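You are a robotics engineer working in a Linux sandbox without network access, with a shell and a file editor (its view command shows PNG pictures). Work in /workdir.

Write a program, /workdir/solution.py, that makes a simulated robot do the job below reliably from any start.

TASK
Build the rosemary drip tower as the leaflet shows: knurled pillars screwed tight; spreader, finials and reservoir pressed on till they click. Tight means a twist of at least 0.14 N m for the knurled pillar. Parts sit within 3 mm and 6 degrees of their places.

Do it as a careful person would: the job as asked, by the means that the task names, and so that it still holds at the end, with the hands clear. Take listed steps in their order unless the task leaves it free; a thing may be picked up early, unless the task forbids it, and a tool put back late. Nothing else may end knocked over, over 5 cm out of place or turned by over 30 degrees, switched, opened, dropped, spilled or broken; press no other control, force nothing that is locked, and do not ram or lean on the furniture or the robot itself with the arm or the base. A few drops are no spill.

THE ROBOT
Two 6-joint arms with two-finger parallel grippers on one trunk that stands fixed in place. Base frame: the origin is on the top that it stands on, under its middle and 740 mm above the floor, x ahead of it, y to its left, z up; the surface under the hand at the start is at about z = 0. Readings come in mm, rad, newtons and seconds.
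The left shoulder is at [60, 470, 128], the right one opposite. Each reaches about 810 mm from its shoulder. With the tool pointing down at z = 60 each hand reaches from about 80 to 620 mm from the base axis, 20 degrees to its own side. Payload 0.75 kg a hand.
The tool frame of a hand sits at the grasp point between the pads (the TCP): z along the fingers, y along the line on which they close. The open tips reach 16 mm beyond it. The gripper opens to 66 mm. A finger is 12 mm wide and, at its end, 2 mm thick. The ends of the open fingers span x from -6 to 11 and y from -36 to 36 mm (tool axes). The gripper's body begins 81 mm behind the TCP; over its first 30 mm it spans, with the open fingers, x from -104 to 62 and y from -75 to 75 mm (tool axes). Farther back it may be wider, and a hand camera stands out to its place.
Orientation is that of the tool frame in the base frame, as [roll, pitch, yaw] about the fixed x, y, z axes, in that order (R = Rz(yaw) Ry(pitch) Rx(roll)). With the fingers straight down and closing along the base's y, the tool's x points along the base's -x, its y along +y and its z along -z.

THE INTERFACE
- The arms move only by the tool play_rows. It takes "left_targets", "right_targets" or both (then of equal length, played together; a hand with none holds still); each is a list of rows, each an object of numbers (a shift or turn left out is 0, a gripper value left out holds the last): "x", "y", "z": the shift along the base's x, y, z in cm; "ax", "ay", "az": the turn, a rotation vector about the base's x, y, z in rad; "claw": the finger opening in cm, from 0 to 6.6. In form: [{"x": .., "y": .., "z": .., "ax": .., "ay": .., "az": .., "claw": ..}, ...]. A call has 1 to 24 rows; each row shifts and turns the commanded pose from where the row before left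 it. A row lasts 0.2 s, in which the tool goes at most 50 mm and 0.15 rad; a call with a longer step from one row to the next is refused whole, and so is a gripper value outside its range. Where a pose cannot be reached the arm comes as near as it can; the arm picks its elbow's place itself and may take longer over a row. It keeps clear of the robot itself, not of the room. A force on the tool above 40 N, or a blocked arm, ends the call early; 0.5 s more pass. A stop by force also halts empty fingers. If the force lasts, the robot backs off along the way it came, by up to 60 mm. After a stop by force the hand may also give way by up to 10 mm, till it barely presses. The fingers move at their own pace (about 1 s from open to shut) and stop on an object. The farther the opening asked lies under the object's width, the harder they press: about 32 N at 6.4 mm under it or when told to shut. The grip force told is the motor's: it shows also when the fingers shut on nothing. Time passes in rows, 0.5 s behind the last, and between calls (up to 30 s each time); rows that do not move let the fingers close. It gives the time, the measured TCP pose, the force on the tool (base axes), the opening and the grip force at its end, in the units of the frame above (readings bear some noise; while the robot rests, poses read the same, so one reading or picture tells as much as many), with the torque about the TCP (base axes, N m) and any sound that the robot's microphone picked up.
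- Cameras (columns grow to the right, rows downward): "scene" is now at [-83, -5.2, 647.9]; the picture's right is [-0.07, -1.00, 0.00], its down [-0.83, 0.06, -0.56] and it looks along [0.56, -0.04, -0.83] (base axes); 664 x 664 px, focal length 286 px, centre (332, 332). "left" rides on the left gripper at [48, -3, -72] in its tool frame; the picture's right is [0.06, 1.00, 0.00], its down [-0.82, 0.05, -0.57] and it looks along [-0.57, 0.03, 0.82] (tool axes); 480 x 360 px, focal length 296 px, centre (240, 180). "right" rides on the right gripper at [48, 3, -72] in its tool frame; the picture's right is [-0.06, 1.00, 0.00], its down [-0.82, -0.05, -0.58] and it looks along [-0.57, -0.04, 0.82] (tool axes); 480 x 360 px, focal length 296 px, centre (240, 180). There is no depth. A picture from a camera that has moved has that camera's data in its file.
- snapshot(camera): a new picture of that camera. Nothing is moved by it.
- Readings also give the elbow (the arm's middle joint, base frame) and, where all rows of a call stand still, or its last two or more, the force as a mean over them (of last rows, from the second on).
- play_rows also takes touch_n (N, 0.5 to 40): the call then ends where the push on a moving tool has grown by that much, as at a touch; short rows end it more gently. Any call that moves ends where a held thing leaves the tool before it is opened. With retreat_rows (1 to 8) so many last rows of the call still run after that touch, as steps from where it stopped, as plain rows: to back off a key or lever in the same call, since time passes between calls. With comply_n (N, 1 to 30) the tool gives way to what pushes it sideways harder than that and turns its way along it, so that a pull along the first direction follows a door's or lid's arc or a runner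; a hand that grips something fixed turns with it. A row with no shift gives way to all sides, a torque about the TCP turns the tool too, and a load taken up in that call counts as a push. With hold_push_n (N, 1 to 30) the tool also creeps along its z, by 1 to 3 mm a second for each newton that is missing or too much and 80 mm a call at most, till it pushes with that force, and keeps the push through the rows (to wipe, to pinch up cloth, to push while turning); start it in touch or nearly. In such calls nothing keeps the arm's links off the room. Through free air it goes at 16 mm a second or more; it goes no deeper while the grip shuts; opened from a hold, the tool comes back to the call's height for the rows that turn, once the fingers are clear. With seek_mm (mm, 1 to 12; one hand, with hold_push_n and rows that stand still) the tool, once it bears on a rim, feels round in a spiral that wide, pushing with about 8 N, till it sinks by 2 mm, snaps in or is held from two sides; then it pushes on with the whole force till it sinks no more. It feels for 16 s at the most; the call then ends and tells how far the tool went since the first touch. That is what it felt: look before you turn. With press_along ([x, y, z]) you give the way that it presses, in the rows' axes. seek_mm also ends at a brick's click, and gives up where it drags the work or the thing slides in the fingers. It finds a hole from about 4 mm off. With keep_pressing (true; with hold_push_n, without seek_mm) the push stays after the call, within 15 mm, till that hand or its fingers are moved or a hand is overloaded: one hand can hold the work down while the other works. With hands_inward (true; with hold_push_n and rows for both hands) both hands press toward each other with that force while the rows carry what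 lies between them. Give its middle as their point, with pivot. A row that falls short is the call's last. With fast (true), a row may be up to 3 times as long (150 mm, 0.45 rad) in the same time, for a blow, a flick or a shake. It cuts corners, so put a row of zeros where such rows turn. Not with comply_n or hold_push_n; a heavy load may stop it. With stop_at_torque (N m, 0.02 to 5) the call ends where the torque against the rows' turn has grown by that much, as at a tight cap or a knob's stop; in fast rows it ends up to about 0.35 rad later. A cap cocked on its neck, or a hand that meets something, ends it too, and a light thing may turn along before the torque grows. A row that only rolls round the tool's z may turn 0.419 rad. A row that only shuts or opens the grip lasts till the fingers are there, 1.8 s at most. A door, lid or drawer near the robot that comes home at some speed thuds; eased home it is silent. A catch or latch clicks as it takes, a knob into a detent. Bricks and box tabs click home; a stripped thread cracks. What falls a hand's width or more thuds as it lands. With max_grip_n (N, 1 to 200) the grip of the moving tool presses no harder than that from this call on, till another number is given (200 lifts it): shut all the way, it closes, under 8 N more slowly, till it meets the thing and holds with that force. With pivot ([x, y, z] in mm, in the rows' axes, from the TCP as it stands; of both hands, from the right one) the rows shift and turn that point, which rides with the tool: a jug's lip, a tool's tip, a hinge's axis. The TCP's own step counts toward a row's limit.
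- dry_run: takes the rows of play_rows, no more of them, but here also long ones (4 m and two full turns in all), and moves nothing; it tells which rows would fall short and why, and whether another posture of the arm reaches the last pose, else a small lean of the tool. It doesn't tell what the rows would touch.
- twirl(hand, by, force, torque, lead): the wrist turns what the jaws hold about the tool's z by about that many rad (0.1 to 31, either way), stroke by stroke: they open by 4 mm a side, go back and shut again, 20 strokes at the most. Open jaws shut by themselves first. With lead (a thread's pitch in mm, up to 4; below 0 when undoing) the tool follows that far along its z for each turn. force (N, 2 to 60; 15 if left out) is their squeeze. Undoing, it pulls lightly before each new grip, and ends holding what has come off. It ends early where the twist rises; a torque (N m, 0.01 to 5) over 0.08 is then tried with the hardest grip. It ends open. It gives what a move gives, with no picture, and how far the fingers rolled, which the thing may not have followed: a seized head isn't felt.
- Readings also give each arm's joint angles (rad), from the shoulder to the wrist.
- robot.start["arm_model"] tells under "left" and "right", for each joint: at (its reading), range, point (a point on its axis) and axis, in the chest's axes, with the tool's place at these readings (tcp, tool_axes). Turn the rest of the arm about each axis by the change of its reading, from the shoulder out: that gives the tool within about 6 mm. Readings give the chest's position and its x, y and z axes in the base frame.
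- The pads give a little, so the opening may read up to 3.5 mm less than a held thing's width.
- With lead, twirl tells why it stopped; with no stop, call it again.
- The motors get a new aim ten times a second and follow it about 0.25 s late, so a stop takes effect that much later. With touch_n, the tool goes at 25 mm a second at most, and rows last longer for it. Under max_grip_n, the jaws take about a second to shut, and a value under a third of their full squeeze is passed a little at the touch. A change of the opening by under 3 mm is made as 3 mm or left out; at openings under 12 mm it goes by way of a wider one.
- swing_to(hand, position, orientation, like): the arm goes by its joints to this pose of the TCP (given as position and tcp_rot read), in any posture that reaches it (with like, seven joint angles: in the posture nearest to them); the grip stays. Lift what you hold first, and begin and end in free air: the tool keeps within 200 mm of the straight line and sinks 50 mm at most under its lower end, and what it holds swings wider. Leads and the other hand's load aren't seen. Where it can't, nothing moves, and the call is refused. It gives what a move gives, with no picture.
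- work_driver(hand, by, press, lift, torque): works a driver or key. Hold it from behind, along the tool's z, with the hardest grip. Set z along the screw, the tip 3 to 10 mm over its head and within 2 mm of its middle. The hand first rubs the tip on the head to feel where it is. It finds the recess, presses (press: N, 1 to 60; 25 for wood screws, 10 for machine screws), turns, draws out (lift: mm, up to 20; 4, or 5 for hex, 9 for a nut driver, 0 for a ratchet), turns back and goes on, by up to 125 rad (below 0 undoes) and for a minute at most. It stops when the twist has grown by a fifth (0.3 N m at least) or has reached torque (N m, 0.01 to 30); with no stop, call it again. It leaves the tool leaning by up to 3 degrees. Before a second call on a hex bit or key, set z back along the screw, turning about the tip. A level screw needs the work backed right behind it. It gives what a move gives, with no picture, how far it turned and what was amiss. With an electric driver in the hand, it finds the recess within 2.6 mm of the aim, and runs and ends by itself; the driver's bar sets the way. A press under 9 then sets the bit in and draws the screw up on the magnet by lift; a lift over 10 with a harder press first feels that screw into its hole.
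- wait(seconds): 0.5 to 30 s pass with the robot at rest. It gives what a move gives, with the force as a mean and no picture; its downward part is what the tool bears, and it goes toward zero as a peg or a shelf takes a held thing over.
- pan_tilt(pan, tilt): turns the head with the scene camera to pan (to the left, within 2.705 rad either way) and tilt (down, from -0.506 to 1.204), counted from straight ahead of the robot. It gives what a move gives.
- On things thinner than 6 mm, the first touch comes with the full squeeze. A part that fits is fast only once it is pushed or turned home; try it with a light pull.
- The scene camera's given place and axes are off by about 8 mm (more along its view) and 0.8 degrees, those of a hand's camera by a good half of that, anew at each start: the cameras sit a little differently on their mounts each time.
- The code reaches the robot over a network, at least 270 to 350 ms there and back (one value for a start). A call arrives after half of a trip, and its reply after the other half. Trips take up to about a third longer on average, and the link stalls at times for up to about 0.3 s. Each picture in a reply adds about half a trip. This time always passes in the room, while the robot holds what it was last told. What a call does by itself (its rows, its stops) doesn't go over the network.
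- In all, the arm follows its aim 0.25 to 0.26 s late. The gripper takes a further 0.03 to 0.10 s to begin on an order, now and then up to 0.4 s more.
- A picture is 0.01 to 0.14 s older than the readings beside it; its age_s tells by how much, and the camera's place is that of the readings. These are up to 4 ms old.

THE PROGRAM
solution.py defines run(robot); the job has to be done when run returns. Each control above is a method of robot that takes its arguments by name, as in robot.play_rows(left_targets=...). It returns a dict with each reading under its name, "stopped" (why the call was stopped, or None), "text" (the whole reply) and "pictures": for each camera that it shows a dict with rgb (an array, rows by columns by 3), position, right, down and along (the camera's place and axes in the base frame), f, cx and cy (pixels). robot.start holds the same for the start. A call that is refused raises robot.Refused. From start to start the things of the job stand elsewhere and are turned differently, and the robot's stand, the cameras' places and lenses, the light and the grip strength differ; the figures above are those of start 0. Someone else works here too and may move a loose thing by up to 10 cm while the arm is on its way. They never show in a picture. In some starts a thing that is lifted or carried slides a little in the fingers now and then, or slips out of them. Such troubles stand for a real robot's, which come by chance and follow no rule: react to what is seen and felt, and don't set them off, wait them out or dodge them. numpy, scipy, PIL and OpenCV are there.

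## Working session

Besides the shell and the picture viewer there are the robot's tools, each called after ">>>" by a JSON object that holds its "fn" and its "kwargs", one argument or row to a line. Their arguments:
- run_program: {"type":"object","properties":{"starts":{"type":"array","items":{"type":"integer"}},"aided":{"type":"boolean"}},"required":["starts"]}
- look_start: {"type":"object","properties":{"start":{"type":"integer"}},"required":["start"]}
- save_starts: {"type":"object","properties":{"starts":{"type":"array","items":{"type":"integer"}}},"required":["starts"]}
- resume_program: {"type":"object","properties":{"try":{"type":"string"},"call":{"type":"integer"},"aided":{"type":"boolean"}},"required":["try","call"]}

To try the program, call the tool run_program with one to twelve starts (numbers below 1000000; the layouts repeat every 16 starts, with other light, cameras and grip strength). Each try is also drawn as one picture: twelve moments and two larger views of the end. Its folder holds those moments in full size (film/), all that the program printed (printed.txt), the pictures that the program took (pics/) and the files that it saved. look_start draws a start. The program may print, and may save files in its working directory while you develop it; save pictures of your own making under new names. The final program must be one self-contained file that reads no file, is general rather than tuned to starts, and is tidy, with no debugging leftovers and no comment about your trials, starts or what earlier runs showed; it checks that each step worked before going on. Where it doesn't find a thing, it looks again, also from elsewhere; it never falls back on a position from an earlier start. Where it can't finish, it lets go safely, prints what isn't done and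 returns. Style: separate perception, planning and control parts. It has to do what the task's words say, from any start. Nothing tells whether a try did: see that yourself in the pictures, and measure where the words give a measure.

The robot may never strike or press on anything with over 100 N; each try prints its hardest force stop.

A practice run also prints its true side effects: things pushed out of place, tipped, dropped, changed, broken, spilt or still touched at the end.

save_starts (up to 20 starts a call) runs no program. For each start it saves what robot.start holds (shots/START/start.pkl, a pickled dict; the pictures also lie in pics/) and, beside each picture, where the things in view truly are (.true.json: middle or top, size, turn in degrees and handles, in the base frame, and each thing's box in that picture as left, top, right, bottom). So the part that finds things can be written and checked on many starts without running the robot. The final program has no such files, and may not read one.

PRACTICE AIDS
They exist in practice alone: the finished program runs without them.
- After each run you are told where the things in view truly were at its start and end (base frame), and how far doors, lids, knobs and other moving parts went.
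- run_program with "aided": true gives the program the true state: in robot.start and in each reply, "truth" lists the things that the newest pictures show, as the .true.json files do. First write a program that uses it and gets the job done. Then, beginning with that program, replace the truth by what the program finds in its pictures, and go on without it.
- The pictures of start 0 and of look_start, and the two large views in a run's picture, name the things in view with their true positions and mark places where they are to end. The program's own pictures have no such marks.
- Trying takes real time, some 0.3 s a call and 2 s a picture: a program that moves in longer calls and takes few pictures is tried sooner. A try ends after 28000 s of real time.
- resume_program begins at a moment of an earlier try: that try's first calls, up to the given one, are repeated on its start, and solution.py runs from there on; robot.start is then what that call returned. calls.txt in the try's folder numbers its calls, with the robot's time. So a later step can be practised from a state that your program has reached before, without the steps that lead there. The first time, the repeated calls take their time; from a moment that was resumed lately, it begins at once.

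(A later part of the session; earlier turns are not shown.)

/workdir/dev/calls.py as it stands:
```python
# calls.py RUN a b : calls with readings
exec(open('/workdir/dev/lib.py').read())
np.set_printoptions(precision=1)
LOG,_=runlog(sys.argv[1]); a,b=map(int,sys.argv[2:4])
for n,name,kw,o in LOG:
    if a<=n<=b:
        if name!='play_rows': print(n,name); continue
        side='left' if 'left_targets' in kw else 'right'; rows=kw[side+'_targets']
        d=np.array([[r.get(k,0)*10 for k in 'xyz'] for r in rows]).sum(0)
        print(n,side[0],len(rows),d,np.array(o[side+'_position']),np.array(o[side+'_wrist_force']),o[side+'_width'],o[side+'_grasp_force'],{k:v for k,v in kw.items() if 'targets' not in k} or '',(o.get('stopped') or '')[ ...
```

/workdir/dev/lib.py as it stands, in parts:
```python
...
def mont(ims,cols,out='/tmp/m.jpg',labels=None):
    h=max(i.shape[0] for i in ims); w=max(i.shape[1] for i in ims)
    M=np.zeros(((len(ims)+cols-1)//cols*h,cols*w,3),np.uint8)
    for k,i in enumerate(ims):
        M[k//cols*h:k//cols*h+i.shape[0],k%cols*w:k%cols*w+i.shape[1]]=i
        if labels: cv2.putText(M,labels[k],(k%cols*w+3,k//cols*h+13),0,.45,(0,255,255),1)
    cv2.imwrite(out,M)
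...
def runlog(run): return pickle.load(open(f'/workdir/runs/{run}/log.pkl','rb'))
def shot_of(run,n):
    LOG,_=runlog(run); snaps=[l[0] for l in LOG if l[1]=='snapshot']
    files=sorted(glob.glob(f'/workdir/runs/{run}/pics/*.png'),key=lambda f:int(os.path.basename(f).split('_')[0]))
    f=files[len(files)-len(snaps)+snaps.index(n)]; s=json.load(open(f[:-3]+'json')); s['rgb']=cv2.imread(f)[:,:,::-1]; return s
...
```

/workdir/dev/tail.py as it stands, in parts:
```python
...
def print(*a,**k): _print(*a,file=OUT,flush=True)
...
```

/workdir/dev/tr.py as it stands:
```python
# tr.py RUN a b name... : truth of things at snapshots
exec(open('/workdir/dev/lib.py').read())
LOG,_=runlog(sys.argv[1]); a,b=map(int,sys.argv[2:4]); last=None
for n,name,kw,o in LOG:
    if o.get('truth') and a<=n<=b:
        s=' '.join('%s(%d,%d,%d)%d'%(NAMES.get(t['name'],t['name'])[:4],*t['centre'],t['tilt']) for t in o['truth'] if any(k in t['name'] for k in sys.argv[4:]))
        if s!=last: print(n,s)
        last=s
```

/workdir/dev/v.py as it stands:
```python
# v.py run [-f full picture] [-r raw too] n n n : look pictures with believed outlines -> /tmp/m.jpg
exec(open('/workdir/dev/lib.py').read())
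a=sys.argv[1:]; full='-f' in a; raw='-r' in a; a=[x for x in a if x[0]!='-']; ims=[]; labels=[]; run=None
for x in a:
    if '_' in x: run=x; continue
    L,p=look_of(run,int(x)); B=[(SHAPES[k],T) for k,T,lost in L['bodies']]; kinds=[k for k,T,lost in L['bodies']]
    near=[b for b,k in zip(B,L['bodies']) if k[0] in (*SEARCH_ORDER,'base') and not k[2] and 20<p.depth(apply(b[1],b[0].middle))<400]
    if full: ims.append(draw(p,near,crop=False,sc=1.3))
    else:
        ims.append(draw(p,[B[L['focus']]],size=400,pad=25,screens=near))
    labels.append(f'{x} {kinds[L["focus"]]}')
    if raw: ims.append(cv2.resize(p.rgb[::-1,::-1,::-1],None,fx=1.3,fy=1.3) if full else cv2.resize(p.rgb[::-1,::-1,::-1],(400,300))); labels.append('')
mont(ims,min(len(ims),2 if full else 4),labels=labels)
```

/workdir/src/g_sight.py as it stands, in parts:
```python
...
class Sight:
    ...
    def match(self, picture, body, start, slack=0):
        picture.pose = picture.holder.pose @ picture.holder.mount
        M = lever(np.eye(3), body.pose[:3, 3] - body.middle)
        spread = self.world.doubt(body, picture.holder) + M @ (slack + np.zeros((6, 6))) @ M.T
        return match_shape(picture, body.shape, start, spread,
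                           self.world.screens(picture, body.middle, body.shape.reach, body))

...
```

```bash
cd /workdir; sed -n '/== knurled pillar 1/,$p' runs/035_start45/out.txt | grep -v "   ! " | cut -c1-175 | head -24; sed -n '296,312p' runs/035_start43/out.txt | cut -c1-150; python3 - <<'E'
exec(open('/workdir/dev/lib.py').read())
run='035_start45'; ns=[l[0] for l in runlog(run)[0] if l[1]=='snapshot' and l[2]['camera']!='scene'][-3:]
mont([shot_of(run,n)['rgb'][::-1,::-1,::-1].copy() for n in ns],3,labels=list(map(str,ns)))
E
```

```text
== knurled pillar 1 call 244 cpu 25
    look 247 0.67/0.72 err [0. 0. 0.] tilt 0/0 z 0.0 cha84 knu65 dar77 pal81 fil61 bea82 sau79
knurled pillar left 12 cost 0.2 True
    look 251 0.66/1.00  pla81 dar68 pal76 pla84
    look 253 0.64/1.00  pla82 pla82 pal78
  width 23.7 24 [-0.1 -0.6 -1.2] 33.0
    look 260 0.67/0.86  pla84 pla81
Trying DROP ('knurled pillar', 1)
Trying again: left.
   inspect knurled pillar [407.8  40.1  19.6] [407.8  40.4  19.5] 88 0.73 [407.8  40.4  19.7] 88 0.73
knurled pillar right 50 cost 15.3 True
    look 284 0.52/0.95  pla5 pla81
    look 286 0.46/0.96  pla5 pla90 bas73
  width 24.2 24 [0.1 0.1 0.1] 32.9
    look 292 0.46/0.76  pla2 pla83 bas76
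  place cost 0.2 [1.  0.6 1.1 0.2 1.6 1. ]
    look 295 0.46/0.72  bas64 knu57 dar59 pal90 bea86
    look 298 0.47/0.73  bas59 dar56 pal83 bea85 sau91
      lower 0.5,0.3,12.2/1 0.4,0.2,9.1/0 0.3,-0.2,7.5/0 0.2,-0.2,5.9/0 0.1,-0.1,4.7/1 0.9,0.8,4.5/1 1.0,-0.9,0.7/1 0.4,-2.0,-3.0/-0
    tap [0. 0.] [ 0.4 -2.  -3. ]
    look 317 0.03/1.00  bas76 knu55 dar64 pal90 bea84
  seated [0. 0. 0.] 0.0
  reconsider 0.00 [0. 0. 0.] 0 0.00 [0.1 0.  0. ] 0 0.00 [0.1 0.  0. ] 0 0.00 [ 0.1  0.  10. ] 0
Trying again: the knurled pillar does not sit right.
   ! 1206 [('left hand out of reach, approached as far as the arm can', "row 2 (row 2: the arm would meet the robot's body; short by 9.0 mm and 0.0 ra
Trying again: row 2 (row 2: the arm would meet the robot's body; short by 9.0 mm and 0.0 rad).
   inspect finial [232.1 316.4   9.1] [231.7 316.6  10.4] 89 0.77
finial left 50 cost 28.7 True
    look 1220 0.69/1.00 err [-0.5  0.7  0.4] tilt 89/90 z -2.0 pal11 pla80 spr58
    look 1222 0.63/1.00 err [-0.6  0.9  0.6] tilt 89/90 z -2.0 dar61 pla84 cha79
   ! 1224 [('stopped', 'stopped in row 1 (left hand): the force on the tool passed its limit at 52 N (the readings are from after the stop); the comma
Trying again: stopped in row 1 (left hand): the force on the tool passed its limit at 52 N (the readings are from after the stop); the commanded pose 
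   inspect finial [232.1 316.4   9.6] [231.8 316.6  10.5] 89 0.76
finial left 80 cost 32.6 True
    look 1239 0.64/1.00 err [-0.5  0.9  0.5] tilt 88/90 z -2.0 
    look 1241 0.58/1.00 err [-0.6  0.9  0.6] tilt 87/90 z -2.0 
   ! 1243 [('stopped', 'stopped in row 1 (left hand): the force on the tool passed its limit at 50 N (the readings are from after the stop); the comma
Trying again: stopped in row 1 (left hand): the force on the tool passed its limit at 50 N (the readings are from after the stop); the commanded pose 
   inspect finial [232.1 316.4   9.6] [231.6 316.6  10.4] 90 0.77
finial left 65 cost 38.4 True
    look 1258 0.77/1.00 err [-0.8  1.   0.4] tilt 88/90 z -2.0 
```

View /tmp/m.jpg

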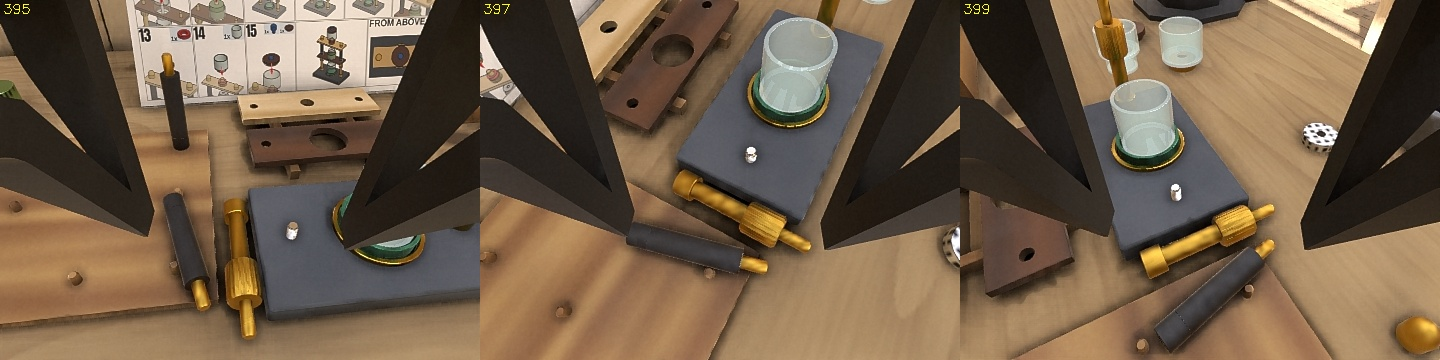

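```bash
cd /workdir; python3 dev/v.py 035_start45 286 295 298; python3 dev/calls.py 035_start45 298 317 | cut -c1-120; python3 dev/tr.py 035_start45 280 320 knurled base
```

```text
298 snapshot
299 r 1 [ 0.3  0.3 -3.6] [302.  -39.1 121.6] [6.6 9.9 2.2] 24.2 33.3   
300 r 1 [ 0.2 -0.1 -0.8] [302.2 -38.7 121.4] [6.7 9.5 2.8] 24.2 32.6   
301 r 1 [-0.  -0.2 -0.6] [302.1 -38.8 121.3] [7.  9.2 2. ] 24.2 32.5   
302 r 1 [-0.  -0.2 -0.4] [302.3 -38.4 120.9] [6.7 8.1 1. ] 24.2 33.0   
303 r 1 [-0.4 -0.8 -0.6] [302.5 -38.7 120.6] [5.  6.3 2.1] 24.2 33.4   
304 r 1 [-0.5  0.   0.2] [302.2 -38.7 120.5] [6.6 8.4 1.6] 24.2 32.7   
305 r 1 [ 0.4 -0.   0.2] [302.  -38.8 120.2] [ 3.5  4.  -0.5] 24.2 33.0   
306 r 1 [ 0.7  0.4 -2.1] [301.9 -38.8 120.2] [-0.6 -2.3 -0.9] 24.2 32.9   
307 r 1 [ 0.9 -0.8 -2.7] [301.8 -38.9 117.1] [6.1 8.8 3. ] 23.9 32.8   
308 r 1 [-0.7  0.6 -1.1] [301.7 -39.2 115.5] [7.3 9.5 3.4] 23.9 33.4   
309 r 1 [ 0.  -0.1 -1.9] [301.6 -39.3 113.9] [6.  8.7 2. ] 23.9 33.3   
310 r 1 [-0.1 -0.  -1.9] [301.5 -39.2 112.7] [4.5 6.7 1.7] 23.9 32.9   
311 r 1 [ 0.7 -0.5 -2.2] [302.  -38.5 112.5] [3.4 4.5 2.6] 23.9 33.2   
312 r 1 [ 0.8 -0.7 -2.6] [302.1 -39.9 108.8] [-3.3 -2.9 -0.3] 23.9 32.9   
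313 r 1 [-0.2  2.5 -2.4] [301.9 -40.2 105. ] [-10.7 -15.4  -2.9] 23.9 33.1   
314 r 2 [-1.  -1.1  3.2] [302.  -40.  105.4] [-0.9 -0.1 -1.7] 23.9 33.3   
315 r 1 [0 0 0] [302.1 -39.9 105.5] [-2.3 -2.7 -1.7] 42.1 0.1 {'max_grip_n': 200}  
316 r 5 [10.8 -0.6 31.4] [310.1 -39.3 141.7] [-13.3 -16.4  -5.7] 42.1 0.0   
317 snapshot
280 base(286,-106,17)0 knur(284,-174,75)0
```

View /tmp/m.jpg

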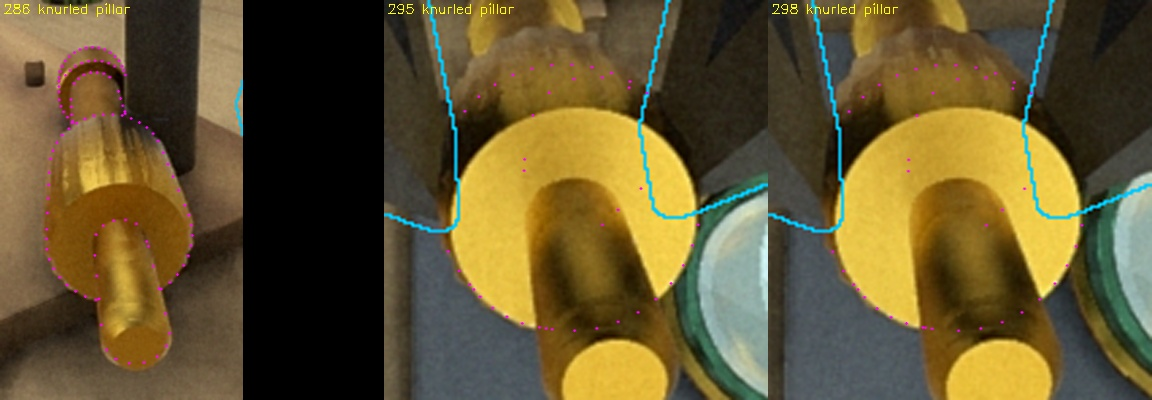

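```bash
cd /workdir && python3 - <<'E'
import glob,re,numpy as np
D={}
for f in glob.glob('runs/02[467]*/out.txt')+glob.glob('runs/03[34]*/out.txt'):
    for p in open(f).read().split('== ')[1:]:
        kind=p.split(' call')[0][:-2]; held=False
        for l in p.splitlines():
            if l.startswith('  width'): held=True
            if l.startswith(('    tap','Trying')): held=False
            m=re.match(r'    look \d+ ([\d.]+)/([\d.]+)',l)
            if m and held: D.setdefault(kind,[]).append((float(m[1]),float(m[2])))
for k,v in D.items():
    v=np.array(v); print(k,len(v),np.percentile(v[:,0],[0,5,25,50]).round(2),'share',np.percentile(v[:,1],[0,50]).round(2))
E
```

```text
saucer 84 [0.49 0.5  0.56 0.6 ] share [0.78 0.85]
beaker 84 [0.73 0.74 0.78 0.81] share [0.69 0.77]
knurled pillar 171 [0.35 0.39 0.43 0.49] share [0.62 0.85]
dark shelf 84 [0.71 0.77 0.82 0.86] share [0.65 0.68]
chamber 90 [0.53 0.6  0.65 0.67] share [0.71 0.79]
filter 87 [0.33 0.43 0.5  0.6 ] share [0.5  0.85]
basket 84 [0.68 0.7  0.72 0.73] share [0.77 0.84]
spreader 84 [0.38 0.43 0.53 0.58] share [0.77 0.8 ]
plain pillar 169 [0.46 0.52 0.59 0.7 ] share [0.59 0.74]
pale shelf 85 [0.5  0.55 0.63 0.68] share [0.6  0.62]
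finial 171 [0.46 0.58 0.68 0.75] share [0.5  0.57]
nozzle 84 [0.58 0.66 0.7  0.72] share [0.62 0.67]
ring 87 [0.65 0.71 0.77 0.8 ] share [0.76 0.8 ]
reservoir 84 [0.6  0.62 0.66 0.69] share [0.65 0.77]
lid 84 [0.53 0.54 0.65 0.69] share [0.85 0.86]
stopper 84 [0.3  0.4  0.49 0.56] share [0.57 0.64]
```

```bash
cd /workdir && cat fin && ./fin && wc -l solution.py src/*.py && grep -n -i -E "dev|say\(|truth|aided|start ?[0-9]|run 0|trial|open\(" solution.py | head -40; python -c "import ast;ast.parse(open('solution.py').read())"
```

```text
#!/usr/bin/env python3
# final build: src/*.py without dev lines -> solution.py
import glob,ast,re
out=[]
for f in sorted(glob.glob('/workdir/src/*.py')):
    L=[l for l in open(f).read().splitlines() if not l.strip().startswith('say(') and not l.rstrip().endswith('# dev')]
    out.append('\n'.join(L).strip('\n'))
txt='\n\n\n'.join(out)+'\n'; ast.parse(txt)
open('/workdir/solution.py','w').write(txt)
print(len(txt.splitlines()),'lines; longest',max(map(len,txt.splitlines())))
2477 lines; longest 133
  2477 solution.py
   261 src/a_geometry.py
   156 src/b_kit.py
    74 src/c_arm.py
   227 src/d_picture.py
   211 src/e_world.py
   188 src/f_find.py
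   262 src/g_sight.py
   374 src/h_plan.py
   221 src/i_control.py
   522 src/j_job.py
  4973 total
```

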